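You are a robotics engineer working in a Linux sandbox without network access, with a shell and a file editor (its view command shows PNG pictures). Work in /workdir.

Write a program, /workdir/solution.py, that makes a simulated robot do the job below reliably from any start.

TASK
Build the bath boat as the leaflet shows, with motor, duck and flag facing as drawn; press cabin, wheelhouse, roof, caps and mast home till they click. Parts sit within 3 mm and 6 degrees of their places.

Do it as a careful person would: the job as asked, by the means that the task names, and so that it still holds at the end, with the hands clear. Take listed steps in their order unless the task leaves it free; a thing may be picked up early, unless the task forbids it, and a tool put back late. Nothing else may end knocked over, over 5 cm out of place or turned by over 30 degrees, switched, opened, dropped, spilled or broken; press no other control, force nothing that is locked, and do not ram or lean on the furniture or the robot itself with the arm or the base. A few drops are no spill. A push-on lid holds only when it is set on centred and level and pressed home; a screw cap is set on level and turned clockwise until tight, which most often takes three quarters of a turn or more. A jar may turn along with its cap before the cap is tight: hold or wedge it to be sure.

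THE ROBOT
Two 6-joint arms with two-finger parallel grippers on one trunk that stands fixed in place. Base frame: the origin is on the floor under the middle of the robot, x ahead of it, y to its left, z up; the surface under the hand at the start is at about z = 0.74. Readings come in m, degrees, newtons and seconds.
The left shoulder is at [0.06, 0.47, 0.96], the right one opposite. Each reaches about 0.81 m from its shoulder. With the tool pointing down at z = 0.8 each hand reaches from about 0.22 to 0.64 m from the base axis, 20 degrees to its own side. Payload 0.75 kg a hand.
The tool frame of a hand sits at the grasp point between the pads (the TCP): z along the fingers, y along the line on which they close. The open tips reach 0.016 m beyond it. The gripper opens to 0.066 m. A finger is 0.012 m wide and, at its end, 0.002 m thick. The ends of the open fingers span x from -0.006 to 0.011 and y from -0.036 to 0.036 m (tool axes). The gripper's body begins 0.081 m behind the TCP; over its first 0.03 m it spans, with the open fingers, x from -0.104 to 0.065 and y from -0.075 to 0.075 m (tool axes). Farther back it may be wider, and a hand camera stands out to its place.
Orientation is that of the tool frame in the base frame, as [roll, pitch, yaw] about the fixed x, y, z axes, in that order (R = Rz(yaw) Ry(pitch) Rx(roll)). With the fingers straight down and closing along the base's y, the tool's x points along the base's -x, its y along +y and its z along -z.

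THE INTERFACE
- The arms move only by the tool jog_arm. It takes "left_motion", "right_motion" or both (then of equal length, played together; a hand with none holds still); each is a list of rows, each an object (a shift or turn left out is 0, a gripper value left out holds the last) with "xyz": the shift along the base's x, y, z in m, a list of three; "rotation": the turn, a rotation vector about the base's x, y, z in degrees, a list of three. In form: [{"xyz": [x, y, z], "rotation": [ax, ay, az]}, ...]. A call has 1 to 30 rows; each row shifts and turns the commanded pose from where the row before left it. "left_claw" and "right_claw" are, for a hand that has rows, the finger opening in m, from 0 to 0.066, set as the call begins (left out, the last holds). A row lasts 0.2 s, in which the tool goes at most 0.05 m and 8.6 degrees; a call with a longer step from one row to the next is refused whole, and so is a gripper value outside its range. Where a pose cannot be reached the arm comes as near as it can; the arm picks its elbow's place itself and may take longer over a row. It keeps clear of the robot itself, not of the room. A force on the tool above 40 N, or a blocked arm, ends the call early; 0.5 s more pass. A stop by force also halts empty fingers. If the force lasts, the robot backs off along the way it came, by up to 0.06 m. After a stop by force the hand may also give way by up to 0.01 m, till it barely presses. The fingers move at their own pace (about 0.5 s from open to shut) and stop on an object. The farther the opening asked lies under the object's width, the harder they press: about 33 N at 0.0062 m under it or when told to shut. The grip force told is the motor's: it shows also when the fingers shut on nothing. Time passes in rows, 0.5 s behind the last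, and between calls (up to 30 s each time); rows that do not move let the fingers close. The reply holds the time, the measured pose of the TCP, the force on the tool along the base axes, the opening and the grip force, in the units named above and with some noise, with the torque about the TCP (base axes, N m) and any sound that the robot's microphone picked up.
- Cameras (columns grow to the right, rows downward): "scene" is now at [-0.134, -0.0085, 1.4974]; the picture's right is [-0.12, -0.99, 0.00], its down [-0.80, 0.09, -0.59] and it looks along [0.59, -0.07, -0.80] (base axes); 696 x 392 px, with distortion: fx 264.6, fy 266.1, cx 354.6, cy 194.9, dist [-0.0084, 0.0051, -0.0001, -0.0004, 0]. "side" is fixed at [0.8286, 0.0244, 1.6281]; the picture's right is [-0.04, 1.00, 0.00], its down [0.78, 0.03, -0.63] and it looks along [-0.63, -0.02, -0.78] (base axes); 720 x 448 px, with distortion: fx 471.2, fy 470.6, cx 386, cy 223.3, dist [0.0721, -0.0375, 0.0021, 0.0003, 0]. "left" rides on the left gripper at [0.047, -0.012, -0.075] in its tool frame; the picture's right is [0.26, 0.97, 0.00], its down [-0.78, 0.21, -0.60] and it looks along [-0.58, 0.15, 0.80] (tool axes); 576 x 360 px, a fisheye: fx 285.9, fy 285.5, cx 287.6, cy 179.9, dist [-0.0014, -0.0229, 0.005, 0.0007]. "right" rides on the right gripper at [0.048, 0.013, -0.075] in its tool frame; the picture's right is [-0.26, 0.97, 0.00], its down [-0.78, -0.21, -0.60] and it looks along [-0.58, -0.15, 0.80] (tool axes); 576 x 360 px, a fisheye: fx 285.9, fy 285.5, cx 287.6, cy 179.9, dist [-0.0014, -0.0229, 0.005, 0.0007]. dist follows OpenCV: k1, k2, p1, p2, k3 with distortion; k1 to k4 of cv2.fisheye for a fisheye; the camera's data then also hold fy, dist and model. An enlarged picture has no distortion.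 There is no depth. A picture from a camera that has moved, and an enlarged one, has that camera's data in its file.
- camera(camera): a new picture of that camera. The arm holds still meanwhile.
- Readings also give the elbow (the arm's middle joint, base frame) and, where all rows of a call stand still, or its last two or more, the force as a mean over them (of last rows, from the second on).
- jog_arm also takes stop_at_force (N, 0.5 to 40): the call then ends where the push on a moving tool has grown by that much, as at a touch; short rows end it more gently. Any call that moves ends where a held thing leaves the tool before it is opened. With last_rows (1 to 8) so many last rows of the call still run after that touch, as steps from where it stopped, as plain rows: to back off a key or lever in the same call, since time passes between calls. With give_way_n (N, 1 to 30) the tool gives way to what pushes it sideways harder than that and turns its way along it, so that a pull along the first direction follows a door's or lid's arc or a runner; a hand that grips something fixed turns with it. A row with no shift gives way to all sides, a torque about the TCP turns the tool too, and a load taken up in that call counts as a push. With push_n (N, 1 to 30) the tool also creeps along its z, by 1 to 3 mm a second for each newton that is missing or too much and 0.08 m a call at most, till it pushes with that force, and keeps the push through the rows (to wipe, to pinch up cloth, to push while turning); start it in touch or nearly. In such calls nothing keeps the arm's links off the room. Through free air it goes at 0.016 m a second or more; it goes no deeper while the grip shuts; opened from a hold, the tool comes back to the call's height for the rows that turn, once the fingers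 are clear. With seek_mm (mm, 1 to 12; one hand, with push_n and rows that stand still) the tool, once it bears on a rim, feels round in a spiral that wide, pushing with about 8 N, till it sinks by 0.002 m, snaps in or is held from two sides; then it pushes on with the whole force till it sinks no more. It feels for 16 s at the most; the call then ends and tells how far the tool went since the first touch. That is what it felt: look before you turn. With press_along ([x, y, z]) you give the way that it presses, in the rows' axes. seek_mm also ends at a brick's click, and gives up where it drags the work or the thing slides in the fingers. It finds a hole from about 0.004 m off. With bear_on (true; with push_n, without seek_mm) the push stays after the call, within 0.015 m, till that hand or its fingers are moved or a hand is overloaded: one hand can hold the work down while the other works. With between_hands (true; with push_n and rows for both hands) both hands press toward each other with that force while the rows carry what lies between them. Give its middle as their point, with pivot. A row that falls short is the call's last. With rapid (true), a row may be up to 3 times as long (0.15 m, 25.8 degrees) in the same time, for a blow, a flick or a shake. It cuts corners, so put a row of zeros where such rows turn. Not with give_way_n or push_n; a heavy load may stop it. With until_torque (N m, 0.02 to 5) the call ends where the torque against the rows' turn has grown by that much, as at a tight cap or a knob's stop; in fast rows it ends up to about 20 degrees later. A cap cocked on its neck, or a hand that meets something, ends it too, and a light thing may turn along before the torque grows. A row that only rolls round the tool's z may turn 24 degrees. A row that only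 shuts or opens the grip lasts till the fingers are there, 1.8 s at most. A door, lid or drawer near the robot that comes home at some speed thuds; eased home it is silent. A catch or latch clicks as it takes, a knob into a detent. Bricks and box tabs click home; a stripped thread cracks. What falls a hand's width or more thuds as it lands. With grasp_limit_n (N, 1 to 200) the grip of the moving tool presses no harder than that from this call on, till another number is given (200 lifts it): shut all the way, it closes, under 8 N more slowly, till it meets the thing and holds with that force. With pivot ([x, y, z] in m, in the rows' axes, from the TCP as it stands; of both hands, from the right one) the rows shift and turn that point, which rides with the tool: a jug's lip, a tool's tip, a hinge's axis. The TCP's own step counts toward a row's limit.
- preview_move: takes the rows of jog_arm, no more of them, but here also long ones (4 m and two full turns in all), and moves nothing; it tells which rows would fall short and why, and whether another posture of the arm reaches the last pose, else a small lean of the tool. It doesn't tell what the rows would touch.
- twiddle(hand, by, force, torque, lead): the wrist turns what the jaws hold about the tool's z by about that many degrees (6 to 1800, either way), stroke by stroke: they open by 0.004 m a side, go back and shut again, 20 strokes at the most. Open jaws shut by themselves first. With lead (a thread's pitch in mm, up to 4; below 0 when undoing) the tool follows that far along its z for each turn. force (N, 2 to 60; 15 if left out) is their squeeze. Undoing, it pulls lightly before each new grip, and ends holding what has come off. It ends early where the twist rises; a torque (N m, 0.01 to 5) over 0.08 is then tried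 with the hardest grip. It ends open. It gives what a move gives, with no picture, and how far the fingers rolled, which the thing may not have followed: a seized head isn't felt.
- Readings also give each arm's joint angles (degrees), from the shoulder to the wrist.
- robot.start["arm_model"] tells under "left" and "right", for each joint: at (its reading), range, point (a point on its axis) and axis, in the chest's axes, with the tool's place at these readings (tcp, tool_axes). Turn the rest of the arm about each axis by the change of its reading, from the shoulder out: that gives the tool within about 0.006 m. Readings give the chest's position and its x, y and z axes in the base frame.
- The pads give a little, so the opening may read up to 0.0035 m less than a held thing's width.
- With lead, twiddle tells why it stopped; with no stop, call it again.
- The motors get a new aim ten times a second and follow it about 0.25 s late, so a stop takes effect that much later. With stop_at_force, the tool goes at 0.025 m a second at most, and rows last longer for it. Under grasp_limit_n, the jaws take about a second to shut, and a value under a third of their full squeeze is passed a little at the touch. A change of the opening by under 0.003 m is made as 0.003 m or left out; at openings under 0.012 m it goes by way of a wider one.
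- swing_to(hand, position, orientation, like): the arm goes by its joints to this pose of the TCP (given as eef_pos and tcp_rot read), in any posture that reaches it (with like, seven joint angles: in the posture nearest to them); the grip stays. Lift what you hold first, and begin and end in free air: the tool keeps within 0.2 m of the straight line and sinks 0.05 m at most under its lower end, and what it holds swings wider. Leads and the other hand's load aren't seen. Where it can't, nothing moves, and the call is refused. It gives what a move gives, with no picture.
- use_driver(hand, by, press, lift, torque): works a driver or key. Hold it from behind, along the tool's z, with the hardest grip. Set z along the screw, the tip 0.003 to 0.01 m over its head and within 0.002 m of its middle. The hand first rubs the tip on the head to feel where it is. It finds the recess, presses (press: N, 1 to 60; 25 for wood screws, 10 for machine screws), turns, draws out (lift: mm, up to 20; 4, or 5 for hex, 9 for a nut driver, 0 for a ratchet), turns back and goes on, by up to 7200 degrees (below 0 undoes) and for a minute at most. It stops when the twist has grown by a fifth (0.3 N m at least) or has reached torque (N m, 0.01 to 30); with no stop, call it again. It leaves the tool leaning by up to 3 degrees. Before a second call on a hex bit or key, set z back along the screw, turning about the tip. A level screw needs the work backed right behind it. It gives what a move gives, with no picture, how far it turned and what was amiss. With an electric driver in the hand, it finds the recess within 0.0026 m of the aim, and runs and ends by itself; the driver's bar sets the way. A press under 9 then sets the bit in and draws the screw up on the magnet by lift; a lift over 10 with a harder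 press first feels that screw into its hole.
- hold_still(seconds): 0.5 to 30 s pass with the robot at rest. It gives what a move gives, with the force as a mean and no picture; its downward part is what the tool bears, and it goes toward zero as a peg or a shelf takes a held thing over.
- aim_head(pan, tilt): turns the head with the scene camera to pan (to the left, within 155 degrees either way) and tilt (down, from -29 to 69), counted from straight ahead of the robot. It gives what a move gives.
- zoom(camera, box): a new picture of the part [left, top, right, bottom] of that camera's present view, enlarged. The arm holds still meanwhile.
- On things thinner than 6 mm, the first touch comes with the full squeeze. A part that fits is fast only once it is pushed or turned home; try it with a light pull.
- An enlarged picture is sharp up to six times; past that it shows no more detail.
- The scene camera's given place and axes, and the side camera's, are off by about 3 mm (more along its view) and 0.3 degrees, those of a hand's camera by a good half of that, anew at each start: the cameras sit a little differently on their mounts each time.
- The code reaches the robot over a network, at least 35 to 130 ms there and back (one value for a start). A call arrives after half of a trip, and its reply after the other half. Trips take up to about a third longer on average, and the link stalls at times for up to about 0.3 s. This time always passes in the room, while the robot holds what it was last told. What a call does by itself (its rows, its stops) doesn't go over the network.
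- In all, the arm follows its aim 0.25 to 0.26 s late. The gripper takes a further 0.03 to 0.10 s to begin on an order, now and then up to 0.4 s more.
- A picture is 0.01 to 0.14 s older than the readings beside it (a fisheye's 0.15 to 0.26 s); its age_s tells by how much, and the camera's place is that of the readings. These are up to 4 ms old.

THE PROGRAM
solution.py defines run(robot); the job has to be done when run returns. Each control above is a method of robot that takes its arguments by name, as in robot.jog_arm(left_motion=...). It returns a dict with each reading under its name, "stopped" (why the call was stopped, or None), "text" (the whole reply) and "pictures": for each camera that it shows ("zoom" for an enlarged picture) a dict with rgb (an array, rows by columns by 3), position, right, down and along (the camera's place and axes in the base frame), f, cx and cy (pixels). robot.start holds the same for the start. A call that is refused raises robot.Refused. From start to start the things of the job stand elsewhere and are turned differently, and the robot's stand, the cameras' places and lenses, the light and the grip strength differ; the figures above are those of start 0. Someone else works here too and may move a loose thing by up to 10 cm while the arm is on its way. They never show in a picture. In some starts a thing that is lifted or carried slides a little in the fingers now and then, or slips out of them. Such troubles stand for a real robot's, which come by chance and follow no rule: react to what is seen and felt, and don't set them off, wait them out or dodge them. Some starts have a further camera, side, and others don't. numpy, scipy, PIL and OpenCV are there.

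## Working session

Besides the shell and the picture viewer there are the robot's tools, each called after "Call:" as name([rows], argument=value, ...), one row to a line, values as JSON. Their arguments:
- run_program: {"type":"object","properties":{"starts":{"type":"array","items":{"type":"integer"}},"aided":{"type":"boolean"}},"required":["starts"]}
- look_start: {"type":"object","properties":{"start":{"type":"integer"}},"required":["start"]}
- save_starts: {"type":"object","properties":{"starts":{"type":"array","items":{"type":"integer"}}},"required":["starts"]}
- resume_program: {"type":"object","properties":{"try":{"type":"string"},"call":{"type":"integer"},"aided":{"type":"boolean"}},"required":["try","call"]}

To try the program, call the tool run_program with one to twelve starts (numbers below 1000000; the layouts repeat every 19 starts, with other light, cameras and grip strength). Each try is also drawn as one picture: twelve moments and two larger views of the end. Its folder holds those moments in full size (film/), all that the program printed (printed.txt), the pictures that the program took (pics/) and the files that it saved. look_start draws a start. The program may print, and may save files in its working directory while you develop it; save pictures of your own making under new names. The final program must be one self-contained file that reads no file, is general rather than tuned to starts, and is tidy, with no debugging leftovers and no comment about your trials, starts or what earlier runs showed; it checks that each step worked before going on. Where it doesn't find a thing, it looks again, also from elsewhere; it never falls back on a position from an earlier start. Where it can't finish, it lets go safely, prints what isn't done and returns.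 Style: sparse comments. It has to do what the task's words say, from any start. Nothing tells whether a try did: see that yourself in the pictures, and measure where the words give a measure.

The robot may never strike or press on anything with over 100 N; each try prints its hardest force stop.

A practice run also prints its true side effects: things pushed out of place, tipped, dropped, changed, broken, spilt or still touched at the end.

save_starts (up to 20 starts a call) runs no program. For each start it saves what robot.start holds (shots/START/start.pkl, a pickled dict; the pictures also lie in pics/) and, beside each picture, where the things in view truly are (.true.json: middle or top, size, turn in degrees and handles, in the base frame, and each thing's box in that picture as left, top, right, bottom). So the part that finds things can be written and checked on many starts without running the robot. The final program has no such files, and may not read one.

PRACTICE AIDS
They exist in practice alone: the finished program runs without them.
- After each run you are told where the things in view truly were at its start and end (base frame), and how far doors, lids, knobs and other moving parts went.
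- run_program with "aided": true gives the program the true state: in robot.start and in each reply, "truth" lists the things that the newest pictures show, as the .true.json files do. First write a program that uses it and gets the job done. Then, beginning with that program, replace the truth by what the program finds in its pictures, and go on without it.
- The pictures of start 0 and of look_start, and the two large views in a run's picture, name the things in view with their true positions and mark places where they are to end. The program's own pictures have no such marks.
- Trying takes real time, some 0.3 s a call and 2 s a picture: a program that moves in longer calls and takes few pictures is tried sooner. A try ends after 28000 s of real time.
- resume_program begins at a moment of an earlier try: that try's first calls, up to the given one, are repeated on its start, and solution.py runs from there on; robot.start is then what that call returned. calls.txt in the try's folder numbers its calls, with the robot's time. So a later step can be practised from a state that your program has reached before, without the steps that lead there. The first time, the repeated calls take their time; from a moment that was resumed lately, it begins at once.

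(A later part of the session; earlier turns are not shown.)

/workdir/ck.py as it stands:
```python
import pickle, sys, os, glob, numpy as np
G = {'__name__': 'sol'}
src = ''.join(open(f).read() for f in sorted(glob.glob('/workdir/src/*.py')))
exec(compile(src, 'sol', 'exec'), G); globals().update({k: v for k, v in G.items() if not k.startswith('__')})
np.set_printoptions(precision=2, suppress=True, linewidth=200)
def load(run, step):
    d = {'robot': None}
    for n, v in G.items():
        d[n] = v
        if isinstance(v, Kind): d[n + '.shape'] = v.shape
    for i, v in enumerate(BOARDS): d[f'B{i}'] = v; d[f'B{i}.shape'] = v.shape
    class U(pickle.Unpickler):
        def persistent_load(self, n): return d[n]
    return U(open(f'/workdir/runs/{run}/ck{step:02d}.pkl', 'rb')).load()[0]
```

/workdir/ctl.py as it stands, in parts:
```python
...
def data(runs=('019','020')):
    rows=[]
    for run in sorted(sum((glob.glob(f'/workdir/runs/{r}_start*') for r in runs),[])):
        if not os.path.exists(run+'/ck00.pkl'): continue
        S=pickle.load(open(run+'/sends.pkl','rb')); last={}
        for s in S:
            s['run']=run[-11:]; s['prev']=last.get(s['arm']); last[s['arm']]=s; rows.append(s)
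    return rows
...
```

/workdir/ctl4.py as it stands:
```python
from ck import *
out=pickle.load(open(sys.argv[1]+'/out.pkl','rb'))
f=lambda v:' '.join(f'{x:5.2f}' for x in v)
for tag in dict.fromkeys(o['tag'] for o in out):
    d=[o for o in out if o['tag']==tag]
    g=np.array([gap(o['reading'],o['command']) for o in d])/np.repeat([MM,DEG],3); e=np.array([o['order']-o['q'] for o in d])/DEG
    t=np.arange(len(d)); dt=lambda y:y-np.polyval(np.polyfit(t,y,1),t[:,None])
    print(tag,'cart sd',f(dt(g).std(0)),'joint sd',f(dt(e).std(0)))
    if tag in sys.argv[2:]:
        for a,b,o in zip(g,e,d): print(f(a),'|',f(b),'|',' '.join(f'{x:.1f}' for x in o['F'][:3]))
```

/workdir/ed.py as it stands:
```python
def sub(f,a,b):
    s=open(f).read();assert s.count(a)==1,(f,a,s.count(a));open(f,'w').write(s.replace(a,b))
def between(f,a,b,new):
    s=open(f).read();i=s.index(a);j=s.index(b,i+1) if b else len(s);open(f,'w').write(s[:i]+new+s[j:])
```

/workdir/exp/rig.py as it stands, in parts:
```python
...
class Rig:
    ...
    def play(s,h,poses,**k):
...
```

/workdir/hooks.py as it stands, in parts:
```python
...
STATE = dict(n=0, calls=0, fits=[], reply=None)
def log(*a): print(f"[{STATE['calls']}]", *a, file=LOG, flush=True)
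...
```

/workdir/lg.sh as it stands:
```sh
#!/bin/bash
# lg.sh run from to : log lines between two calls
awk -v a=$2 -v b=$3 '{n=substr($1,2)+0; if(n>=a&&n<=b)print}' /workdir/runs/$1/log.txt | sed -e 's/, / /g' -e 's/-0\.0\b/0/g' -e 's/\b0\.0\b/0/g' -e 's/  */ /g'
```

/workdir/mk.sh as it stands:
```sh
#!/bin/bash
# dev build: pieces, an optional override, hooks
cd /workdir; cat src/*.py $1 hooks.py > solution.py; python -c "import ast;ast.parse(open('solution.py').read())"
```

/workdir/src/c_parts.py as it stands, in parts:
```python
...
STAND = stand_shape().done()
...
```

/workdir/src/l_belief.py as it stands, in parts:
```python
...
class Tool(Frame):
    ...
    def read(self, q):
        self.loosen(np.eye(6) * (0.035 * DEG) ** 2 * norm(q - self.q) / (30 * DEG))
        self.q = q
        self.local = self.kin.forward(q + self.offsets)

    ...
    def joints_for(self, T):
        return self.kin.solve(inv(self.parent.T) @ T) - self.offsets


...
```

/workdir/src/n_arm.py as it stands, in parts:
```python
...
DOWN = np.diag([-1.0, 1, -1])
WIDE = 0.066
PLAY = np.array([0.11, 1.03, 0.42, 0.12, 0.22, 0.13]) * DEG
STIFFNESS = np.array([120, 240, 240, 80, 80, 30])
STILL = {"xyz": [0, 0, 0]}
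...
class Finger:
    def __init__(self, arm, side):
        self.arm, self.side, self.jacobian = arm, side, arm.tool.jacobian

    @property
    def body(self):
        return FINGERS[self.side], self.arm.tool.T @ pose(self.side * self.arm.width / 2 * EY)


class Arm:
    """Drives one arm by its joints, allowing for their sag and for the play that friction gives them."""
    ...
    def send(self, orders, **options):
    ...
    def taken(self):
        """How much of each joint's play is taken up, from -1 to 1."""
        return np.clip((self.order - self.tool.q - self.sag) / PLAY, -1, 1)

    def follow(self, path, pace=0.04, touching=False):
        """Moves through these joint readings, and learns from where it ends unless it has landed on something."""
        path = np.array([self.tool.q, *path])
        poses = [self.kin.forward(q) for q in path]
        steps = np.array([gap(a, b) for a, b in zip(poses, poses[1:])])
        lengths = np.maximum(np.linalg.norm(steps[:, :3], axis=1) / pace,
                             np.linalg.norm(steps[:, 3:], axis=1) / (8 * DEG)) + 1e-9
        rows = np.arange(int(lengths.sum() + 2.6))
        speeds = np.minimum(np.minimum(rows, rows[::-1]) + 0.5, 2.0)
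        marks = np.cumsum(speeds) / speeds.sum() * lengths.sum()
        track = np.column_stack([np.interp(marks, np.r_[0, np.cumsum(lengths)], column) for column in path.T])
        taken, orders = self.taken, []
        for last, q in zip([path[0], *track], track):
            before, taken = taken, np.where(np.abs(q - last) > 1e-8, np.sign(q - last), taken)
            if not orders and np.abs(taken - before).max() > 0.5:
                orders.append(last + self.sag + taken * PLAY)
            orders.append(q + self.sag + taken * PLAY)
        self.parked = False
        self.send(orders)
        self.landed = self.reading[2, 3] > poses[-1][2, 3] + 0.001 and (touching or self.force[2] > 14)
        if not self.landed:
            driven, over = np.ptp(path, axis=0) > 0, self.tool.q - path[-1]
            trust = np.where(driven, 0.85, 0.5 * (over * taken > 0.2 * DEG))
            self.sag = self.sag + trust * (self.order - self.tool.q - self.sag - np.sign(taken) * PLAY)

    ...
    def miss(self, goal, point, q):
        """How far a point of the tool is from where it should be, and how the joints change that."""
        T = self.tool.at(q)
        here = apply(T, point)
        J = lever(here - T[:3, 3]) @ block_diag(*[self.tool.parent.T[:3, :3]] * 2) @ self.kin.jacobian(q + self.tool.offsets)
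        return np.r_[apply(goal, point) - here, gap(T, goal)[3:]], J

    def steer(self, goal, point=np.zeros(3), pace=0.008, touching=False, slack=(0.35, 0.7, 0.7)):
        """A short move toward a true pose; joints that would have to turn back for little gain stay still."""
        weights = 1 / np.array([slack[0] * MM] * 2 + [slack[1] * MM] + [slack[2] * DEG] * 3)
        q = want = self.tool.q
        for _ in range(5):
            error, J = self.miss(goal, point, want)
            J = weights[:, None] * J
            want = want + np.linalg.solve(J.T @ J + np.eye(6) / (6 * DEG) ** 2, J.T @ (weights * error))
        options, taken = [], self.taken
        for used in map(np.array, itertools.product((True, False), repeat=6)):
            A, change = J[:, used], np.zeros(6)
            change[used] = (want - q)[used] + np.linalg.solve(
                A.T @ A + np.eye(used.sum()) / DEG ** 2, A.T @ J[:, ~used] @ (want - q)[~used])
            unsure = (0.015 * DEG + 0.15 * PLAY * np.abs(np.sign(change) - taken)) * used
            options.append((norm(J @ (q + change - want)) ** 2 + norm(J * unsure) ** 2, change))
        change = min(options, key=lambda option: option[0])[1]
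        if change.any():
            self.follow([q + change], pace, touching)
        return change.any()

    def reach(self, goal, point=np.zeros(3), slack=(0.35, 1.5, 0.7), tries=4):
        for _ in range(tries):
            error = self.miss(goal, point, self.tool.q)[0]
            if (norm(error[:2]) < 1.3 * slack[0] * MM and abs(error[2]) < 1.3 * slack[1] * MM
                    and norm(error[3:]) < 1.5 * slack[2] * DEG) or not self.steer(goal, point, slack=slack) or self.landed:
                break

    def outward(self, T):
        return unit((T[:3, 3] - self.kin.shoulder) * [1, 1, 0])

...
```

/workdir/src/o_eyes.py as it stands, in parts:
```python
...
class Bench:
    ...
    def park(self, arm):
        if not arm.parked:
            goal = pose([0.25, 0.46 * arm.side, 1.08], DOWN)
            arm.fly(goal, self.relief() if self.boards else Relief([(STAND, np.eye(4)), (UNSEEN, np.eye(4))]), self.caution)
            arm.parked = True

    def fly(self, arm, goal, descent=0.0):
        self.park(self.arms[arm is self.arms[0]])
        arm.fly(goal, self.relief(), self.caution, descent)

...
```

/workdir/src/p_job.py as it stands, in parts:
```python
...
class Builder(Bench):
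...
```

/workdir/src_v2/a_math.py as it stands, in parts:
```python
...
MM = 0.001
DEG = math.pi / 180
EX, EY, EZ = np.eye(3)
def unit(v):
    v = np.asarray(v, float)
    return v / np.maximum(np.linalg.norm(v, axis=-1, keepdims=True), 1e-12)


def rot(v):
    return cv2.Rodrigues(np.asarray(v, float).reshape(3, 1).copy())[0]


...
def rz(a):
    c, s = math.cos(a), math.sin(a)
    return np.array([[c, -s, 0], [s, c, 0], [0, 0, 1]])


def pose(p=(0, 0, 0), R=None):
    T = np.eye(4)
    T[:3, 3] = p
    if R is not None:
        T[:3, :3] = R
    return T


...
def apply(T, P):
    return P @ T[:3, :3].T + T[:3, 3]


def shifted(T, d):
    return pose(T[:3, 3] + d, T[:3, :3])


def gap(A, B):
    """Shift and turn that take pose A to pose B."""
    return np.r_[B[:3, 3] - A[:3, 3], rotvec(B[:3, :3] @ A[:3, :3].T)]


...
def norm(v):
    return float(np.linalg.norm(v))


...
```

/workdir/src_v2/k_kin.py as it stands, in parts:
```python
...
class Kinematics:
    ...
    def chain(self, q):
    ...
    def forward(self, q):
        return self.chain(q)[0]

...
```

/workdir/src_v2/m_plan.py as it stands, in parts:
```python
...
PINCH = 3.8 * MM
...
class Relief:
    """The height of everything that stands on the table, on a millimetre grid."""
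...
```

```bash
cd /workdir && cat > ctl5.py <<'E'
from ck import *
out=pickle.load(open(sys.argv[1]+'/out.pkl','rb'))
for tag in sys.argv[2:]:
    d=[o for o in out if o['tag']==tag]; print(tag)
    for o in d: print(np.delete(o['raw'],2).tolist(),np.round(o['reading'][:3,3]*1000,1).tolist(),Rotation.from_matrix(o['reading'][:3,:3]).as_euler('xyz',degrees=True).round(2).tolist())
E
python ctl5.py runs/025_start0 roll rx | sed -e 's/,//g'
```

```text
roll
[38.6 13.0 86.7 -1.7 79.3 38.1] [395.1 209.4 988.7] [179.3 1.8 179.2]
[38.6 13.0 86.8 -1.7 79.3 38.1] [395.0 209.6 988.3] [179.3 1.8 179.2]
[38.6 13.0 86.8 -1.7 79.3 38.1] [395.3 210.0 988.2] [179.2 1.8 179.2]
[38.6 13.0 86.9 -1.7 79.3 38.1] [395.2 210.1 987.9] [179.2 1.7 179.2]
[38.5 13.0 87.0 -1.7 79.2 38.1] [395.2 210.5 987.1] [179.1 1.7 179.3]
[38.5 13.0 87.3 -1.7 78.6 37.6] [395.9 210.2 985.5] [179.3 1.9 178.8]
[38.4 13.0 87.4 -1.7 78.6 37.5] [396.0 210.9 985.2] [179.3 1.9 178.8]
[38.4 13.0 87.4 -1.7 78.6 37.5] [395.9 211.0 985.0] [179.2 1.8 178.8]
[38.4 13.0 87.4 -1.7 78.6 37.5] [395.9 211.2 984.8] [179.2 1.8 178.8]
[38.4 13.0 87.7 -1.7 78.6 37.5] [395.3 212.2 983.4] [179.1 1.6 178.8]
[38.4 13.0 87.8 -1.7 78.6 37.5] [395.3 212.3 983.3] [179.1 1.6 178.8]
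[38.3 13.0 87.8 -1.7 78.5 37.4] [395.5 212.5 983.2] [179.1 1.6 178.8]
[38.3 13.0 87.8 -1.7 78.5 37.4] [395.5 212.7 983.0] [179.0 1.6 178.8]
[38.3 13.0 87.8 -1.7 78.5 37.0] [395.6 212.7 983.0] [179.0 1.6 178.4]
[38.3 13.0 87.8 -1.7 78.5 37.0] [395.7 212.7 983.1] [179.0 1.6 178.4]
[38.3 13.0 87.8 -1.7 78.5 37.0] [395.4 212.9 982.7] [179.0 1.6 178.4]
[38.3 13.0 87.8 -1.7 78.5 37.0] [395.5 212.9 982.7] [179.0 1.6 178.4]
[38.3 13.0 87.8 -1.7 78.5 37.0] [395.5 212.9 982.7] [179.0 1.6 178.4]
[38.3 13.0 87.8 -1.7 78.5 37.0] [395.6 213.0 982.8] [179.0 1.6 178.4]
[38.3 13.0 87.7 -1.7 78.5 37.0] [395.7 212.9 982.9] [179.0 1.6 178.4]
rx
[38.3 13.1 87.7 -1.8 78.5 37.0] [395.8 212.9 982.9] [179.0 1.6 178.4]
[38.3 13.1 87.7 -1.8 78.5 37.0] [395.8 212.9 982.8] [179.0 1.6 178.4]
[38.3 13.1 87.7 -1.8 78.5 37.0] [395.8 212.9 982.8] [179.0 1.6 178.4]
[38.3 13.1 87.7 -1.8 78.5 37.0] [395.8 212.9 982.9] [179.0 1.6 178.4]
[38.3 13.1 87.7 -1.8 78.5 37.0] [395.8 212.9 982.9] [179.0 1.6 178.4]
[38.3 13.1 87.7 -2.2 78.6 37.0] [396.8 213.8 983.1] [178.7 1.9 178.3]
[38.3 13.1 87.7 -2.2 78.6 37.0] [396.7 213.8 983.1] [178.7 1.8 178.3]
[38.3 13.1 87.7 -2.2 78.6 37.0] [396.6 213.7 983.1] [178.6 1.8 178.3]
[38.3 13.1 87.7 -2.2 78.6 37.0] [396.6 213.7 983.1] [178.6 1.8 178.3]
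[38.3 13.1 87.7 -2.2 78.6 37.0] [396.5 213.6 983.1] [178.6 1.8 178.2]
[38.3 13.1 87.7 -2.2 78.6 37.0] [396.4 213.6 983.1] [178.6 1.8 178.2]
[38.3 13.1 87.7 -2.2 78.8 36.9] [396.0 213.8 983.0] [178.5 1.7 178.2]
[38.4 13.1 87.6 -2.2 78.8 36.9] [396.0 213.8 983.1] [178.5 1.7 178.2]
[38.4 13.1 87.4 -2.4 79.5 37.1] [395.0 214.6 984.6] [178.1 1.4 178.2]
[38.5 13.1 87.3 -2.4 79.5 37.1] [395.1 214.4 984.6] [178.2 1.5 178.2]
[38.5 13.1 87.3 -2.4 79.5 37.1] [395.2 214.3 984.6] [178.2 1.5 178.2]
[38.5 13.1 87.3 -2.4 79.5 37.1] [395.3 214.1 984.7] [178.2 1.5 178.2]
[38.5 13.1 87.3 -2.4 79.5 37.1] [395.2 214.1 984.5] [178.2 1.5 178.2]
[38.5 13.2 87.3 -2.4 79.4 37.1] [395.1 214.0 984.4] [178.2 1.5 178.2]
[38.5 13.2 87.3 -2.4 79.4 37.1] [395.1 213.9 984.4] [178.2 1.5 178.2]
```

```bash
cd /workdir && cat > exp/still.py <<'E'
def run(robot):
    b=Builder(robot); arm=b.arms[0]; out=[]
    for a in b.arms: b.park(a)
    def show(tag):
        r=STATE['reply']
        out.append(dict(tag=tag,q=arm.tool.q,order=arm.order,reading=arm.reading,command=arm.command,F=np.r_[r['left_contact_force'],r['left_wrist_torque']],raw=r['left_joint angles'],t=r['time_s']))
    base=np.array([.5,.6,.4,.5,-.8,.5])*DEG; Z=np.eye(6)[5]*DEG
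    arm.fly(pose([.38,.2,1.0],DOWN),Relief([(STAND,np.eye(4))]),0)
    A=arm.order
    for tag,w,n in (('plain',0,0),('tiny',.04,6),('big',1.5,3)):
      for k in range(8):
        arm.send([A+base*i for i in (1,2,3,4,5)])
        o=A+base*6
        arm.send([o]+[o+w*Z,o]*n); show(tag)
        arm.send([A+base*i for i in (4,2,0)])
    def swing(o):
        T=arm.kin.forward(o); arm.order=o; arm.command=T
        r=robot.swing_to(hand='left',position=T[:3,3].tolist(),orientation=Rotation.from_matrix(T[:3,:3]).as_euler('xyz',degrees=True).tolist())
        arm.read(r)
    for k in range(8):
        swing(A+base*5); swing(A+base*6); show('swing'); swing(A)
    log(STATE['reply']['text'])
    pickle.dump(out,open('out.pkl','wb'))
E
./mk.sh exp/still.py
```

```text
(no output)
```

Call:
run_program(starts=[0])

```text
start 0: the program ran to its end; ended at 179 s after 102 calls; force stops 0; side effects: none; picture: runs/026_start0/film.png
truly, at the start (base frame, m): toy boat hull middle [0.431, -0.016, 0.763], turned 97.0 degrees; ballast weight middle [0.375, 0.171, 0.763], turned -109.0 degrees; clockwork motor middle [0.302, 0.204, 0.764], turned -26.0 degrees; paddle wheel middle [0.444, 0.457, 0.772], turned 146.0 degrees; upper deck middle [0.228, 0.321, 0.759], turned -91.0 degrees; duck captain middle [0.43, 0.297, 0.761], turned 144.0 degrees; boat funnel middle [0.369, -0.294, 0.766], turned -28.0 degrees; boat funnel middle [0.406, -0.494, 0.751], turned 168.0 degrees; toy life ring middle [0.248, -0.459, 0.753], turned 162.0 degrees; boat cabin middle [0.311, 0.308, 0.776], turned -81.0 degrees; wheelhouse middle [0.428, 0.199, 0.765], turned -44.0 degrees; wheelhouse roof middle [0.273, -0.228, 0.755], turned 166.0 degrees; funnel cap middle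 [0.417, -0.202, 0.751], turned -83.0 degrees; funnel cap middle [0.464, -0.303, 0.754], turned 78.0 degrees; flag mast middle [0.361, -0.385, 0.754], turned 106.0 degrees; boat parts board middle [0.322, 0.273, 0.747], turned -91.0 degrees
truly, at the end (base frame, m): toy boat hull middle [0.431, -0.016, 0.763], turned 97.0 degrees; ballast weight middle [0.375, 0.171, 0.763], turned -109.0 degrees; clockwork motor middle [0.302, 0.204, 0.764], turned -26.0 degrees; paddle wheel middle [0.444, 0.457, 0.772], turned 146.0 degrees; upper deck middle [0.228, 0.321, 0.759], turned -91.0 degrees; duck captain middle [0.43, 0.297, 0.761], turned 144.0 degrees; boat funnel middle [0.369, -0.294, 0.766], turned -28.0 degrees; boat funnel middle [0.406, -0.494, 0.751], turned 168.0 degrees; toy life ring middle [0.248, -0.459, 0.753], turned 162.0 degrees; boat cabin middle [0.311, 0.308, 0.776], turned -81.0 degrees; wheelhouse middle [0.428, 0.199, 0.765], turned -44.0 degrees; wheelhouse roof middle [0.273, -0.228, 0.755], turned 166.0 degrees; funnel cap middle [0.417, -0.202, 0.751], turned -83.0 degrees; funnel cap middle [0.464, -0.303, 0.754], turned 78.0 degrees; flag mast middle [0.361, -0.385, 0.754], turned 106.0 degrees; boat parts board middle [0.322, 0.273, 0.747], turned -91.0 degrees
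done 0 calls 102 looks 0 real 160s cpu 1s
```

```bash
cd /workdir && python ctl4.py runs/026_start0 plain tiny big swing | sed -e 's/  */ /g' -e 's/0\././g'; tail -n 24 runs/026_start0/log.txt | head -8; tail -n 5 runs/026_start0/calls.txt
```

```text
plain cart sd .37 .52 .93 .18 .19 .08 joint sd .10 .16 .15 .18 .16 .13
 1.65 1.04 -5.27 .59 .58 -.22 | .19 .90 -.28 .13 .17 .38 | .5 -1.6 3.7
 1.85 -.56 -3.77 .38 .18 -.22 | -.00 .76 -.36 .21 -.03 .16 | -.2 -.5 3.6
 1.85 -.26 -6.57 .98 .57 -.31 | -.08 1.30 -.59 .45 .33 .13 | 1.5 -1.2 5.3
 .95 -.06 -6.87 .59 .78 -.02 | .07 1.11 -.27 -.00 .13 .09 | 1.6 -1.8 4.7
 1.15 -.06 -4.77 .59 .78 -.02 | .09 1.04 -.58 -.01 .51 .13 | 1.1 -1.4 4.6
 2.15 -.96 -5.37 .59 .68 -.12 | .04 1.26 -.79 .06 .41 .17 | 1.2 -1.5 4.1
 1.75 -1.36 -6.37 .88 .37 -.02 | -.23 1.26 -.57 .48 .16 -.33 | 1.2 -1.5 4.4
 1.55 -.26 -5.47 .59 .48 -.02 | .02 1.00 -.38 .18 .11 -.01 | 1.3 -1.8 5.0
tiny cart sd .20 .26 .73 .09 .11 .13 joint sd .04 .10 .13 .07 .14 .16
 1.95 -1.46 -4.37 .58 .48 -.12 | -.08 1.14 -.80 .18 .39 .01 | 1.3 -.4 3.5
 2.45 -1.66 -2.97 .59 .58 -.12 | -.03 1.22 -1.19 .11 .78 .09 | -4.8 3.5 .1
 2.25 -2.46 -3.37 .49 .48 -.02 | -.13 1.21 -1.10 .09 .57 -.10 | .5 .5 2.5
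 2.35 -1.86 -4.87 .68 .48 -.22 | -.13 1.30 -.94 .26 .43 .04 | .4 -1.1 3.3
 2.35 -2.96 -3.57 .68 .37 .18 | -.27 1.32 -1.22 .31 .64 -.51 | 3.1 -2.4 4.3
 2.05 -2.86 -4.27 .58 .38 -.22 | -.25 1.25 -.98 .24 .39 -.08 | -.9 .1 3.1
 2.05 -3.46 -2.97 .38 .18 -.22 | -.30 1.07 -.98 .19 .29 -.11 | -4.7 2.0 -.4
 1.75 -3.66 -4.87 .59 .58 -.22 | -.31 1.43 -1.12 .11 .51 -.09 | -.2 -.3 3.2
big cart sd .40 .38 .59 .07 .09 .21 joint sd .05 .04 .10 .08 .17 .24
 .85 -4.46 -3.97 .39 .48 -.02 | -.42 1.22 -1.00 .00 .42 -.38 | -3.0 2.7 1.1
 .55 -4.36 -4.07 .39 .58 .38 | -.40 1.23 -1.00 -.07 .50 -.74 | -1.6 1.5 .9
 .95 -3.56 -2.87 .59 .58 .18 | -.36 1.21 -1.20 .10 .83 -.53 | 2.4 -1.4 4.7
 1.05 -3.86 -3.67 .39 .68 .08 | -.28 1.27 -1.14 -.12 .66 -.30 | -1.7 1.2 .9
 .45 -4.86 -4.87 .39 .58 .08 | -.46 1.30 -.94 -.06 .37 -.51 | .0 1.8 2.8
 1.95 -4.66 -4.47 .49 .37 .68 | -.41 1.43 -1.21 .13 .43 -1.10 | .8 -1.7 4.0
 .95 -4.66 -4.57 .59 .67 .58 | -.44 1.48 -1.26 .03 .73 -1.00 | .2 -1.0 3.4
 .95 -5.06 -3.47 .49 .68 .18 | -.45 1.42 -1.40 -.05 .84 -.58 | -2.2 1.1 1.6
swing cart sd .26 .24 .13 .11 .12 .14 joint sd .07 .06 .08 .15 .07 .16
 1.45 1.44 .83 -.03 -.42 -.02 | .16 -.21 .16 .25 -.29 .10 | .5 -2.4 4.3
 1.15 1.34 .73 -.12 -.12 -.02 | .25 -.13 .04 -.02 -.09 .27 | 1.9 -1.7 3.8
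 .95 1.74 .93 -.22 -.21 .08 | .28 -.30 .25 -.04 -.27 .20 | 1.3 -2.8 5.5
 1.65 1.44 .43 -.12 -.11 .18 | .30 -.04 -.02 -.02 -.10 .12 | 1.4 -1.2 4.1
 1.65 1.84 .33 -.02 -.22 -.32 | .27 -.11 .10 .14 -.20 .55 | 1.1 -2.0 4.0
 .95 1.04 .43 -.12 -.12 .08 | .20 -.10 .07 -.02 -.13 .12 | 1.2 -1.6 4.4
 1.35 1.44 .23 .17 -.42 -.02 | .08 -.12 .14 .41 -.25 -.02 | 1.6 -1.5 3.6
 1.15 1.14 .33 -.12 -.12 -.12 | .22 -.09 .06 -.01 -.16 .34 | 2.3 -1.7 4.3
[3]   r go p[0.2809, -0.0743, 1.0767] off [0.2, -0.8, -3.3] [-0.3, 0.0, -0.1] F [-7, -13, -8] w65.9  q [61, 21, 58, 0, 102, 61]
[4]   r go p[0.2508, -0.4614, 1.0919] off [0.8, -1.4, 11.9] [1.3, -0.4, 0.2] F [7, 1, 6] w65.9  q [1, -32, 113, 1, 98, 1]
[5]   l go p[0.3808, 0.1983, 1.0771] off [0.8, -1.7, -9.3] [1.0, 0.5, -0.2] F [-9, 8, -7] w65.9  q [-40, 13, 70, 0, 98, -40]
[6]   l go p[0.3775, 0.1992, 1.0003] off [-2.5, -0.8, 0.3] [0.1, -0.1, 0.1] F [1, -1, 5] w65.9  q [-41, 12, 86, 0, 82, -41]
[102] time_s: 178.7
left_eef_pos: [0.379, 0.203, 0.9723]
left_tcp_rot: [177.5, -2.6, -180.0]
left_contact_force: [-0.1, 0.1, -5.4]
98 175.3 s swing_to
99 176.2 s swing_to
100 177.1 s swing_to
101 177.9 s swing_to
102 178.7 s swing_to
```

```bash
cd /workdir && export OMP_NUM_THREADS=1 OPENBLAS_NUM_THREADS=1 && cat > ctl6.py <<'E'
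from ctl import *
from collections import defaultdict
D=data(tuple(sys.argv[1:]))
b=load('020_start33',0); R=defaultdict(list)
for s in D:
    if not s['want'] or s['want'][2]>=.02 or s['force'][2]>9 or not s['prev']: continue
    kin=b.arms[s['arm']=='right'].kin; want,touch,_=s['want']
    order,q0,sag,_=s['pre']; taken=np.clip((order-q0-sag)/np.array([0.11, 1.03, 0.42, 0.12, 0.22, 0.13])/DEG,-1,1); d=want-q0
    T=kin.forward(want); g=gap(T,kin.forward(s['q']))[:3]/MM
    if touch and g[2]>1: continue
    out=unit((T[:3,3]-kin.shoulder)*[1,1,0]); e=[g@out,g@np.cross(EZ,out),g[2]]
    cat=lambda j:'still' if abs(d[j])<1e-8 else 'same' if np.sign(d[j])*taken[j]>.5 else 'rev' if np.sign(d[j])*taken[j]<-.5 else 'mid'
    p=s['prev']; first='flight' if p['want'] and p['want'][2]>=.02 else 'grip' if not len(p['orders']) else 'fine'
    R[('sh '+cat(1),'el '+cat(2))].append(e); R[('after',first)].append(e)
    if cat(1)==cat(2)=='same': R[('both same after',first)].append(e)
for k in sorted(R):
    e=np.array(R[k])
    if len(e)>15: print(k,len(e),'mean',e.mean(0).round(2),'rms',np.sqrt((e**2).mean(0)).round(2),'p(lat>2)',(np.hypot(e[:,0],e[:,1])>2).mean().round(2))
E
python ctl6.py 020
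```

```text
('after', 'fine') 3243 mean [-0.06 -0.01 -0.18] rms [1.13 0.61 1.57] p(lat>2) 0.1
('after', 'flight') 423 mean [-0.06  0.07 -0.15] rms [1.26 0.8  1.74] p(lat>2) 0.17
('after', 'grip') 612 mean [-0.43  0.04 -0.56] rms [1.49 0.55 1.7 ] p(lat>2) 0.19
('both same after', 'fine') 308 mean [-0.17 -0.02  0.06] rms [1.08 0.63 1.26] p(lat>2) 0.07
('both same after', 'flight') 100 mean [-0.17  0.08  0.26] rms [0.95 0.82 1.74] p(lat>2) 0.11
('both same after', 'grip') 33 mean [0.14 0.1  0.41] rms [0.84 0.4  1.23] p(lat>2) 0.06
('sh mid', 'el same') 19 mean [ 0.07  0.02 -0.58] rms [1.71 0.57 5.09] p(lat>2) 0.32
('sh mid', 'el still') 26 mean [ 0.2  -0.06 -0.05] rms [1.18 0.46 2.28] p(lat>2) 0.08
('sh rev', 'el rev') 19 mean [-1.21  0.15 -2.83] rms [1.75 0.69 4.52] p(lat>2) 0.37
('sh rev', 'el same') 99 mean [ 0.62  0.03 -0.25] rms [1.23 0.55 2.89] p(lat>2) 0.1
('sh rev', 'el still') 301 mean [ 0.55  0.01 -0.45] rms [1.38 0.57 2.24] p(lat>2) 0.15
('sh same', 'el mid') 52 mean [-0.95 -0.09 -0.21] rms [1.74 0.66 1.54] p(lat>2) 0.29
('sh same', 'el rev') 21 mean [-0.4  -0.13 -0.16] rms [1.5  0.96 2.51] p(lat>2) 0.24
('sh same', 'el same') 441 mean [-0.15  0.01  0.13] rms [1.03 0.66 1.38] p(lat>2) 0.08
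('sh same', 'el still') 1650 mean [0.11 0.02 0.15] rms [1.15 0.61 1.2 ] p(lat>2) 0.1
('sh still', 'el mid') 263 mean [-0.56  0.02 -0.84] rms [1.2  0.63 1.59] p(lat>2) 0.13
('sh still', 'el rev') 182 mean [-0.32 -0.05 -1.07] rms [1.45 0.74 2.12] p(lat>2) 0.24
('sh still', 'el same') 729 mean [-0.51 -0.01 -0.55] rms [1.34 0.6  1.73] p(lat>2) 0.15
('sh still', 'el still') 453 mean [-0.34  0.   -0.46] rms [0.89 0.62 0.88] p(lat>2) 0.05
```

```bash
cd /workdir && cp -r src src_v3 && python - <<'E'
from ed import *
f='src/n_arm.py'
sub(f,'''PLAY = np.array([0.11, 1.03, 0.42, 0.12, 0.22, 0.13]) * DEG
''','''PLAY = np.array([0.12, 0.4, 0.42, 0.1, 0.2, 0.14]) * DEG
PLAY_PER_REACH = np.array([0, 1.6, 0, 0, 0, 0]) * DEG
''')
sub(f,'''    @property
    def taken(self):
        """How much of each joint's play is taken up, from -1 to 1."""
        return np.clip((self.order - self.tool.q - self.sag) / PLAY, -1, 1)
''','''    def play(self, q):
        """How far each joint trails its order; the shoulder's friction grows with its load."""
        return PLAY + PLAY_PER_REACH * norm((self.kin.chain(q)[2][4] - self.kin.shoulder)[:2])

    @property
    def taken(self):
        """How much of each joint's play is taken up, from -1 to 1."""
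        return np.clip((self.order - self.tool.q - self.sag) / self.play(self.tool.q), -1, 1)
''')
sub(f,"orders.append(last + self.sag + taken * PLAY)\n            orders.append(q + self.sag + taken * PLAY)","orders.append(last + self.sag + taken * self.play(last))\n            orders.append(q + self.sag + taken * self.play(q))")
sub(f,"np.sign(taken) * PLAY)","np.sign(taken) * self.play(self.tool.q))")
sub(f,"0.15 * PLAY * np.abs","0.15 * self.play(q) * np.abs")
E
grep -n "PLAY" src/*.py
cat > exp/bench.py <<'E'
CFG=dict(gain=.85,wig=0)
def follow(self, path, pace=0.04, touching=False):
    path = np.array([self.tool.q, *path])
    poses = [self.kin.forward(q) for q in path]
    steps = np.array([gap(a, b) for a, b in zip(poses, poses[1:])])
    lengths = np.maximum(np.linalg.norm(steps[:, :3], axis=1) / pace, np.linalg.norm(steps[:, 3:], axis=1) / (8 * DEG)) + 1e-9
    rows = np.arange(int(lengths.sum() + 2.6))
    speeds = np.minimum(np.minimum(rows, rows[::-1]) + 0.5, 2.0)
    marks = np.cumsum(speeds) / speeds.sum() * lengths.sum()
    track = np.column_stack([np.interp(marks, np.r_[0, np.cumsum(lengths)], column) for column in path.T])
    taken, orders = self.taken, []
    first=taken
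    for last, q in zip([path[0], *track], track):
        before, taken = taken, np.where(np.abs(q - last) > 1e-8, np.sign(q - last), taken)
        if not orders and np.abs(taken - before).max() > 0.5:
            orders.append(last + self.sag + taken * self.play(last))
        orders.append(q + self.sag + taken * self.play(q))
    if CFG['wig'] and pace<.02: orders+=[orders[-1]+np.eye(6)[5]*CFG['wig']*DEG,orders[-1]]
    self.parked = False
    self.send(orders)
    self.landed = False
    driven, over = np.ptp(path, axis=0) > 0, self.tool.q - path[-1]
    g=CFG['gain'] if pace<.02 and np.all((first*taken)[1:3]>0) else .85
    trust = np.where(driven, g, 0.5 * (over * taken > 0.2 * DEG))
    self.sag = self.sag + trust * (self.order - self.tool.q - self.sag - np.sign(taken) * self.play(self.tool.q))
Arm.follow=follow
VARIANTS=[dict(name='old',gain=.85,wig=0,slant=.2,pitch=0,side=0,reach=1),dict(name='p.1',gain=.85,wig=0,slant=0,pitch=.1,side=0,reach=0),
 dict(name='p.1g.5',gain=.5,wig=0,slant=0,pitch=.1,side=0,reach=0),dict(name='p.1g.5wig',gain=.5,wig=1.2,slant=0,pitch=.1,side=0,reach=0),
 dict(name='p.17g.5side',gain=.5,wig=0,slant=0,pitch=.17,side=.08,reach=0),dict(name='oldwig',gain=.85,wig=1.2,slant=.2,pitch=0,side=0,reach=1)]
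def run(robot):
    b=Builder(robot); out=[]; rng=np.random.default_rng(int(robot.start['left_eef_pos'][0]*1e4)); relief=Relief([(STAND,np.eye(4))])
    for a in b.arms: b.park(a)
    point=np.array([PINCH,0,.025])
    for n in range(9):
        arm=b.arms[n>4]; b.park(b.arms[n<=4])
        goal0=pose([rng.uniform(.3,.42),rng.uniform(-.05,.12)*arm.side,.885],rz(rng.uniform(-90,90)*DEG-arm.side*.9)@DOWN)
        for V in VARIANTS:
            CFG.update(V); goal=goal0; o=arm.outward(goal); t=np.cross(EZ,o); errs=[]
            def aim(h):
                s=V['slant']*np.clip(h-.002,0,.03)*o; k=np.clip(h+.0045,0,.022)/MM*DEG
                R=rot(k*(V['pitch']*t+V['side']*o)); c=apply(goal,point)
                return pose(c+s+h*EZ,R)@pose(-c)@goal,point
            def note(h):
                e=-arm.miss(*aim(h),arm.tool.q)[0][:3]/MM; errs.append([h/MM,e@o,e@t,e[2]])
            arm.follow([arm.tool.joints_for(shifted(goal,np.array([0,.03*arm.side,.07])+.04*o))])
            arm.follow([arm.tool.joints_for(aim(.03)[0])])
            for stages,jump in (((),2),((.021,.014),.7),((.009,.005),.3)):
                for h in stages: arm.steer(*aim(h)); note(h)
                arm.read(robot.hold_still(seconds=2)); goal=shifted(goal,rng.normal(size=3)*jump*MM)
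            if V['reach']: arm.steer(*aim(.0025)); arm.reach(*aim(.0015),tries=3)
            else: arm.steer(*aim(.0015))
            note(.0015)
            arm.steer(*aim(-.0045),.0025); note(-.0045)
            out.append((V['name'],errs))
    pickle.dump(out,open('out.pkl','wb'))
E
./mk.sh exp/bench.py
cat > ctl7.py <<'E'
import pickle,glob,sys,numpy as np
np.set_printoptions(precision=2,suppress=True,linewidth=200)
out=sum((pickle.load(open(f,'rb')) for r in sys.argv[1:] for f in glob.glob(f'runs/{r}_start*/out.pkl')),[])
for name in dict.fromkeys(n for n,_ in out):
    e=np.array([x for n,x in out if n==name]); r=np.sqrt((e[:,:,1:]**2).mean(0)); m=e[:,:,1:].mean(0)
    h1=1.5+e[:,-2,3]; h2=-4.5+e[:,-1,3]; w=np.clip(h1/(h1-h2),0,1)[:,None]; c=(1-w)*e[:,-2,1:3]+w*e[:,-1,1:3]
    print(f'{name:14}',len(e),'rad',r[:,0],'tan',r[:,1],'z',r[:,2],'cross',np.sqrt((c**2).mean(0)),'mean rad',m[:,0])
E
```

```text
src/n_arm.py:7:PLAY = np.array([0.12, 0.4, 0.42, 0.1, 0.2, 0.14]) * DEG
src/n_arm.py:8:PLAY_PER_REACH = np.array([0, 1.6, 0, 0, 0, 0]) * DEG
src/n_arm.py:91:        return PLAY + PLAY_PER_REACH * norm((self.kin.chain(q)[2][4] - self.kin.shoulder)[:2])
src/n_arm.py:138:        self.send([*(centre + swings[1:] + np.sign(np.diff(swings, axis=0)) * PLAY), centre])
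```

Call:
run_program(starts=[0,1,2])

```text
start 0: the program ran to its end; ended at 319 s after 151 calls; force stops 1, the hardest at 40 N; side effects: none; picture: runs/027_start0/film.png
truly, at the start (base frame, m): toy boat hull middle [0.431, -0.016, 0.763], turned 97.0 degrees; ballast weight middle [0.375, 0.171, 0.763], turned -109.0 degrees; clockwork motor middle [0.302, 0.204, 0.764], turned -26.0 degrees; paddle wheel middle [0.444, 0.457, 0.772], turned 146.0 degrees; upper deck middle [0.228, 0.321, 0.759], turned -91.0 degrees; duck captain middle [0.43, 0.297, 0.761], turned 144.0 degrees; boat funnel middle [0.369, -0.294, 0.766], turned -28.0 degrees; boat funnel middle [0.406, -0.494, 0.751], turned 168.0 degrees; toy life ring middle [0.248, -0.459, 0.753], turned 162.0 degrees; boat cabin middle [0.311, 0.308, 0.776], turned -81.0 degrees; wheelhouse middle [0.428, 0.199, 0.765], turned -44.0 degrees; wheelhouse roof middle [0.273, -0.228, 0.755], turned 166.0 degrees; funnel cap middle [0.417, -0.202, 0.751], turned -83.0 degrees; funnel cap middle [0.464, -0.303, 0.754], turned 78.0 degrees; flag mast middle [0.361, -0.385, 0.754], turned 106.0 degrees; boat parts board middle [0.322, 0.273, 0.747], turned -91.0 degrees
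truly, at the end (base frame, m): toy boat hull middle [0.431, -0.016, 0.763], turned 97.0 degrees; ballast weight middle [0.375, 0.171, 0.763], turned -109.0 degrees; clockwork motor middle [0.302, 0.204, 0.764], turned -26.0 degrees; paddle wheel middle [0.444, 0.457, 0.772], turned 146.0 degrees; upper deck middle [0.228, 0.321, 0.759], turned -91.0 degrees; duck captain middle [0.43, 0.297, 0.761], turned 144.0 degrees; boat funnel middle [0.369, -0.294, 0.766], turned -28.0 degrees; boat funnel middle [0.406, -0.494, 0.751], turned 168.0 degrees; toy life ring middle [0.248, -0.459, 0.753], turned 162.0 degrees; boat cabin middle [0.311, 0.308, 0.776], turned -81.0 degrees; wheelhouse middle [0.428, 0.199, 0.765], turned -44.0 degrees; wheelhouse roof middle [0.273, -0.228, 0.755], turned 166.0 degrees; funnel cap middle [0.417, -0.202, 0.751], turned -83.0 degrees; funnel cap middle [0.464, -0.303, 0.754], turned 78.0 degrees; flag mast middle [0.361, -0.385, 0.754], turned 106.0 degrees; bath boat leaflet middle [0.649, -0.044, 0.873], turned -90.0 degrees
  r = old(self, *a, **k)
  File "solution.py", line 1617, in steer
    self.follow([q + change], pace, touching)
    ~~~~~~~~~~~^^^^^^^^^^^^^^^^^^^^^^^^^^^^^^
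  File "solution.py", line 2586, in new
    r = old(self, *a, **k)
  File "solution.py", line 2586, in new
    r = old(self, *a, **k)
  File "solution.py", line 2524, in follow
    self.send(orders)
    ~~~~~~~~~^^^^^^^^
  File "solution.py", line 2586, in new
    r = old(self, *a, **k)
  File "solution.py", line 1537, in send
    raise Trouble(self.stopped)
<run_path>.Trouble: stopped in row 6 (left hand): the force on the tool passed its limit at 40 N (the readings are from after the stop); the commanded pose is now the measured one

done 0 calls 151 looks 0 real 254s cpu 2s

start 1: the program ran to its end; ended at 640 s after 297 calls; force stops 0; side effects: none; picture: runs/027_start1/film.png
truly, at the start (base frame, m): toy boat hull middle [0.501, -0.048, 0.763], turned 120.0 degrees; ballast weight middle [0.445, 0.139, 0.751], turned 173.0 degrees; clockwork motor middle [0.562, 0.182, 0.752], turned 64.0 degrees; paddle wheel middle [0.53, 0.287, 0.775], turned 56.0 degrees; upper deck middle [0.329, 0.348, 0.759], turned -97.0 degrees; duck captain middle [0.451, 0.22, 0.761], turned 68.0 degrees; boat funnel middle [0.423, -0.225, 0.766], turned -108.0 degrees; boat funnel middle [0.531, -0.359, 0.766], turned 65.0 degrees; toy life ring middle [0.357, -0.217, 0.75], turned -98.0 degrees; boat cabin middle [0.418, 0.338, 0.787], turned -97.0 degrees; wheelhouse middle [0.334, 0.179, 0.765], turned -86.0 degrees; wheelhouse roof middle [0.448, -0.451, 0.755], turned -137.0 degrees; funnel cap middle [0.508, -0.304, 0.754], turned 3.0 degrees; funnel cap middle [0.565, -0.416, 0.752], turned 109.0 degrees; flag mast middle [0.46, -0.339, 0.754], turned 117.0 degrees; boat parts board middle [0.418, 0.293, 0.747], turned -97.0 degrees
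truly, at the end (base frame, m): toy boat hull middle [0.501, -0.048, 0.763], turned 120.0 degrees; ballast weight middle [0.445, 0.139, 0.751], turned 173.0 degrees; clockwork motor middle [0.562, 0.182, 0.752], turned 64.0 degrees; paddle wheel middle [0.53, 0.287, 0.775], turned 56.0 degrees; upper deck middle [0.329, 0.348, 0.759], turned -97.0 degrees; duck captain middle [0.451, 0.22, 0.761], turned 68.0 degrees; boat funnel middle [0.423, -0.225, 0.766], turned -108.0 degrees; boat funnel middle [0.531, -0.359, 0.766], turned 65.0 degrees; toy life ring middle [0.357, -0.217, 0.75], turned -98.0 degrees; boat cabin middle [0.418, 0.338, 0.787], turned -97.0 degrees; wheelhouse middle [0.334, 0.179, 0.765], turned -86.0 degrees; wheelhouse roof middle [0.448, -0.451, 0.755], turned -137.0 degrees; funnel cap middle [0.508, -0.304, 0.754], turned 3.0 degrees; funnel cap middle [0.565, -0.416, 0.752], turned 109.0 degrees; flag mast middle [0.46, -0.339, 0.754], turned 117.0 degrees; boat parts board middle [0.418, 0.293, 0.747], turned -97.0 degrees
self.landed:
                                                       ~~~~~~~~~~^^^^^^^^^^^^^^^^^^^^^^^^^^
  File "solution.py", line 2586, in new
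    r = old(self, *a, **k)
  File "solution.py", line 1617, in steer
    self.follow([q + change], pace, touching)
    ~~~~~~~~~~~^^^^^^^^^^^^^^^^^^^^^^^^^^^^^^
  File "solution.py", line 2586, in new
    r = old(self, *a, **k)
  File "solution.py", line 2586, in new
    r = old(self, *a, **k)
  File "solution.py", line 2524, in follow
    self.send(orders)
    ~~~~~~~~~^^^^^^^^
  File "solution.py", line 2586, in new
    r = old(self, *a, **k)
  File "solution.py", line 1537, in send
    raise Trouble(self.stopped)
<run_path>.Trouble: out of reach

done 0 calls 297 looks 0 real 515s cpu 3s

start 2: the program ran to its end; ended at 16 s after 5 calls; force stops 0; side effects: none; picture: runs/027_start2/film.png
truly, at the start (base frame, m): toy boat hull middle [0.435, -0.126, 0.763], turned 162.0 degrees; ballast weight middle [0.464, 0.109, 0.763], turned -50.0 degrees; clockwork motor middle [0.5, 0.354, 0.761], turned 138.0 degrees; paddle wheel middle [0.362, 0.223, 0.775], turned -175.0 degrees; upper deck middle [0.265, 0.265, 0.759], turned -87.0 degrees; duck captain middle [0.414, 0.236, 0.761], turned 103.0 degrees; boat funnel middle [0.469, -0.484, 0.766], turned 63.0 degrees; boat funnel middle [0.441, -0.347, 0.766], turned 78.0 degrees; toy life ring middle [0.313, -0.368, 0.753], turned -164.0 degrees; boat cabin middle [0.341, 0.354, 0.776], turned -93.0 degrees; wheelhouse middle [0.343, 0.134, 0.765], turned 25.0 degrees; wheelhouse roof middle [0.321, -0.305, 0.755], turned -72.0 degrees; funnel cap middle [0.341, -0.451, 0.754], turned -139.0 degrees; funnel cap middle [0.406, -0.401, 0.754], turned 112.0 degrees; flag mast middle [0.413, -0.484, 0.751], turned -24.0 degrees; boat parts board middle [0.363, 0.226, 0.747], turned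 -87.0 degrees
truly, at the end (base frame, m): toy boat hull middle [0.435, -0.126, 0.763], turned 162.0 degrees; ballast weight middle [0.464, 0.109, 0.763], turned -50.0 degrees; clockwork motor middle [0.5, 0.354, 0.761], turned 138.0 degrees; paddle wheel middle [0.362, 0.223, 0.775], turned -175.0 degrees; upper deck middle [0.265, 0.265, 0.759], turned -87.0 degrees; duck captain middle [0.414, 0.236, 0.761], turned 103.0 degrees; boat funnel middle [0.469, -0.484, 0.766], turned 63.0 degrees; boat funnel middle [0.441, -0.347, 0.766], turned 78.0 degrees; toy life ring middle [0.313, -0.368, 0.753], turned -164.0 degrees; boat cabin middle [0.341, 0.354, 0.776], turned -93.0 degrees; wheelhouse middle [0.343, 0.134, 0.765], turned 25.0 degrees; wheelhouse roof middle [0.321, -0.305, 0.755], turned -72.0 degrees; funnel cap middle [0.341, -0.451, 0.754], turned -139.0 degrees; funnel cap middle [0.406, -0.401, 0.754], turned 112.0 degrees; flag mast middle [0.413, -0.484, 0.751], turned -24.0 degrees; boat parts board middle [0.363, 0.226, 0.747], turned -87.0 degrees
lution.py", line 2703, in run
    try: _run(Proxy(robot))
         ~~~~^^^^^^^^^^^^^^
  File "solution.py", line 2549, in run
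    arm.follow([arm.tool.joints_for(shifted(goal,np.array([0,.03*arm.side,.07])+.04*o))])
    ~~~~~~~~~~^^^^^^^^^^^^^^^^^^^^^^^^^^^^^^^^^^^^^^^^^^^^^^^^^^^^^^^^^^^^^^^^^^^^^^^^^^^
  File "solution.py", line 2586, in new
    r = old(self, *a, **k)
  File "solution.py", line 2586, in new
    r = old(self, *a, **k)
  File "solution.py", line 2524, in follow
    self.send(orders)
    ~~~~~~~~~^^^^^^^^
  File "solution.py", line 2586, in new
    r = old(self, *a, **k)
  File "solution.py", line 1537, in send
    raise Trouble(self.stopped)
<run_path>.Trouble: out of reach

done 0 calls 5 looks 0 real 13s cpu 1s
```

```bash
cd /workdir && python ctl7.py 027
```

```text
(no output)
```

```bash
cd /workdir && ./lg.sh 027_start0 143 152 | cut -c1-200 | head -24; ./lg.sh 027_start1 294 298 | cut -c1-260 | head
```

```text
[143] l go p[0.3106 0.0837 0.8984] off [-0.7 -1.0 2.1] [0 0 -0.3] F [5 -7 0] w65.9 q +0+---
[143] miss [0.8 0.8 -2.8] [1.2 0.9 0.4] 
[144] l go p[0.3102 0.0851 0.8918] off [-1.2 0.5 -2.5] [-0.1 0.3 0.4] F [1 -2 3] w65.9 q ++0+--
[144] miss [1.4 -0.6 2.8] [1.0 0.4 -0.3] 
[145] l go p[0.3121 0.0851 0.8965] off [0.3 1.0 1.9] [0.3 -0.1 -0.6] F [-7 11 -1] w65.9 q ++-+++
[145] miss [-0.4 -1.1 -1.9] [-0.3 0.1 0.6] 
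[146] l go p[0.3119 0.0828 0.8946] off [0.1 -1.2 -0.2] [0 0.2 0.5] F [-7 11 -1] w65.9 q ++--0-
[146] miss [0 1.1 0] [-0.2 -0.4 -0.4] 
[147] l go p[0.3129 0.0824 0.8894] off [0.8 -1.2 0.7] [-0.3 -0.3 -0.2] F [-5 7 0] w65.9 q ++-+-+
[147] miss [-1.0 1.4 -0.8] [-0.6 -0.3 0.2] 
[148] l go p[0.4018 0.0024 0.9345] off [-1.8 -0.9 -2.7] [0.1 0.3 0.3] F [-4 5 1] w65.9 q [-54 61 14 0 105 64]
[149] l go p[0.3964 -0.013 0.9022] off [0.4 0 -3.1] [0.1 0.2 0.5] F [-2 3 2] w65.9 q [-55 65 12 0 103 63]
[151] TEXT stopped in row 6 (left hand): the force on the tool passed its limit at 40 N (the readings are from after the stop); the commanded pose is now the measured one ['stops so far: 1 the hardest
[151] TROUBLE stopped in row 6 (left hand): the force on the tool passed its limit at 40 N (the readings are from after the stop); the commanded pose is now the measured one
[151] Traceback (most recent call last):
[295] l go p[0.2957 0.0505 0.8681] off [-51.7 90.9 -18.8] [-0.3 -0.4 -0.6] F [8 -13 -1] w65.9 q ++--++
[295] miss [51.5 -90.8 18.8] [0.3 0.4 0.6] 
[296] l go p[0.2134 0.2008 0.8325] off [-133.9 241.1 -53.4] [-0.2 -0.4 -0.6] F [6 -8 -3] w65.9 q ++--+-
[296] miss [133.8 -241.0 53.4] [0.2 0.4 0.6] 
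[297] TEXT None ["left hand out of reach approached as far as the arm can: row 9 (row 9: the arm would meet the robot's body; short by 0.01 m and 0 degrees)"]
[297] TROUBLE out of reach
[297] Traceback (most recent call last):
```

```bash
cd /workdir && python - <<'E'
from ed import *
sub('exp/bench.py',"rng.uniform(.3,.42),rng.uniform(-.05,.12)*arm.side,.885]","rng.uniform(.32,.4),rng.uniform(.08,.2)*arm.side,.885]")
sub('exp/bench.py',"np.array([0,.03*arm.side,.07])+.04*o","np.array([0,.05*arm.side,.06])")
sub('exp/bench.py',"    pickle.dump(out,open('out.pkl','wb'))","        pickle.dump(out,open('out.pkl','wb'))")
E
./mk.sh exp/bench.py
```

```text
(no output)
```

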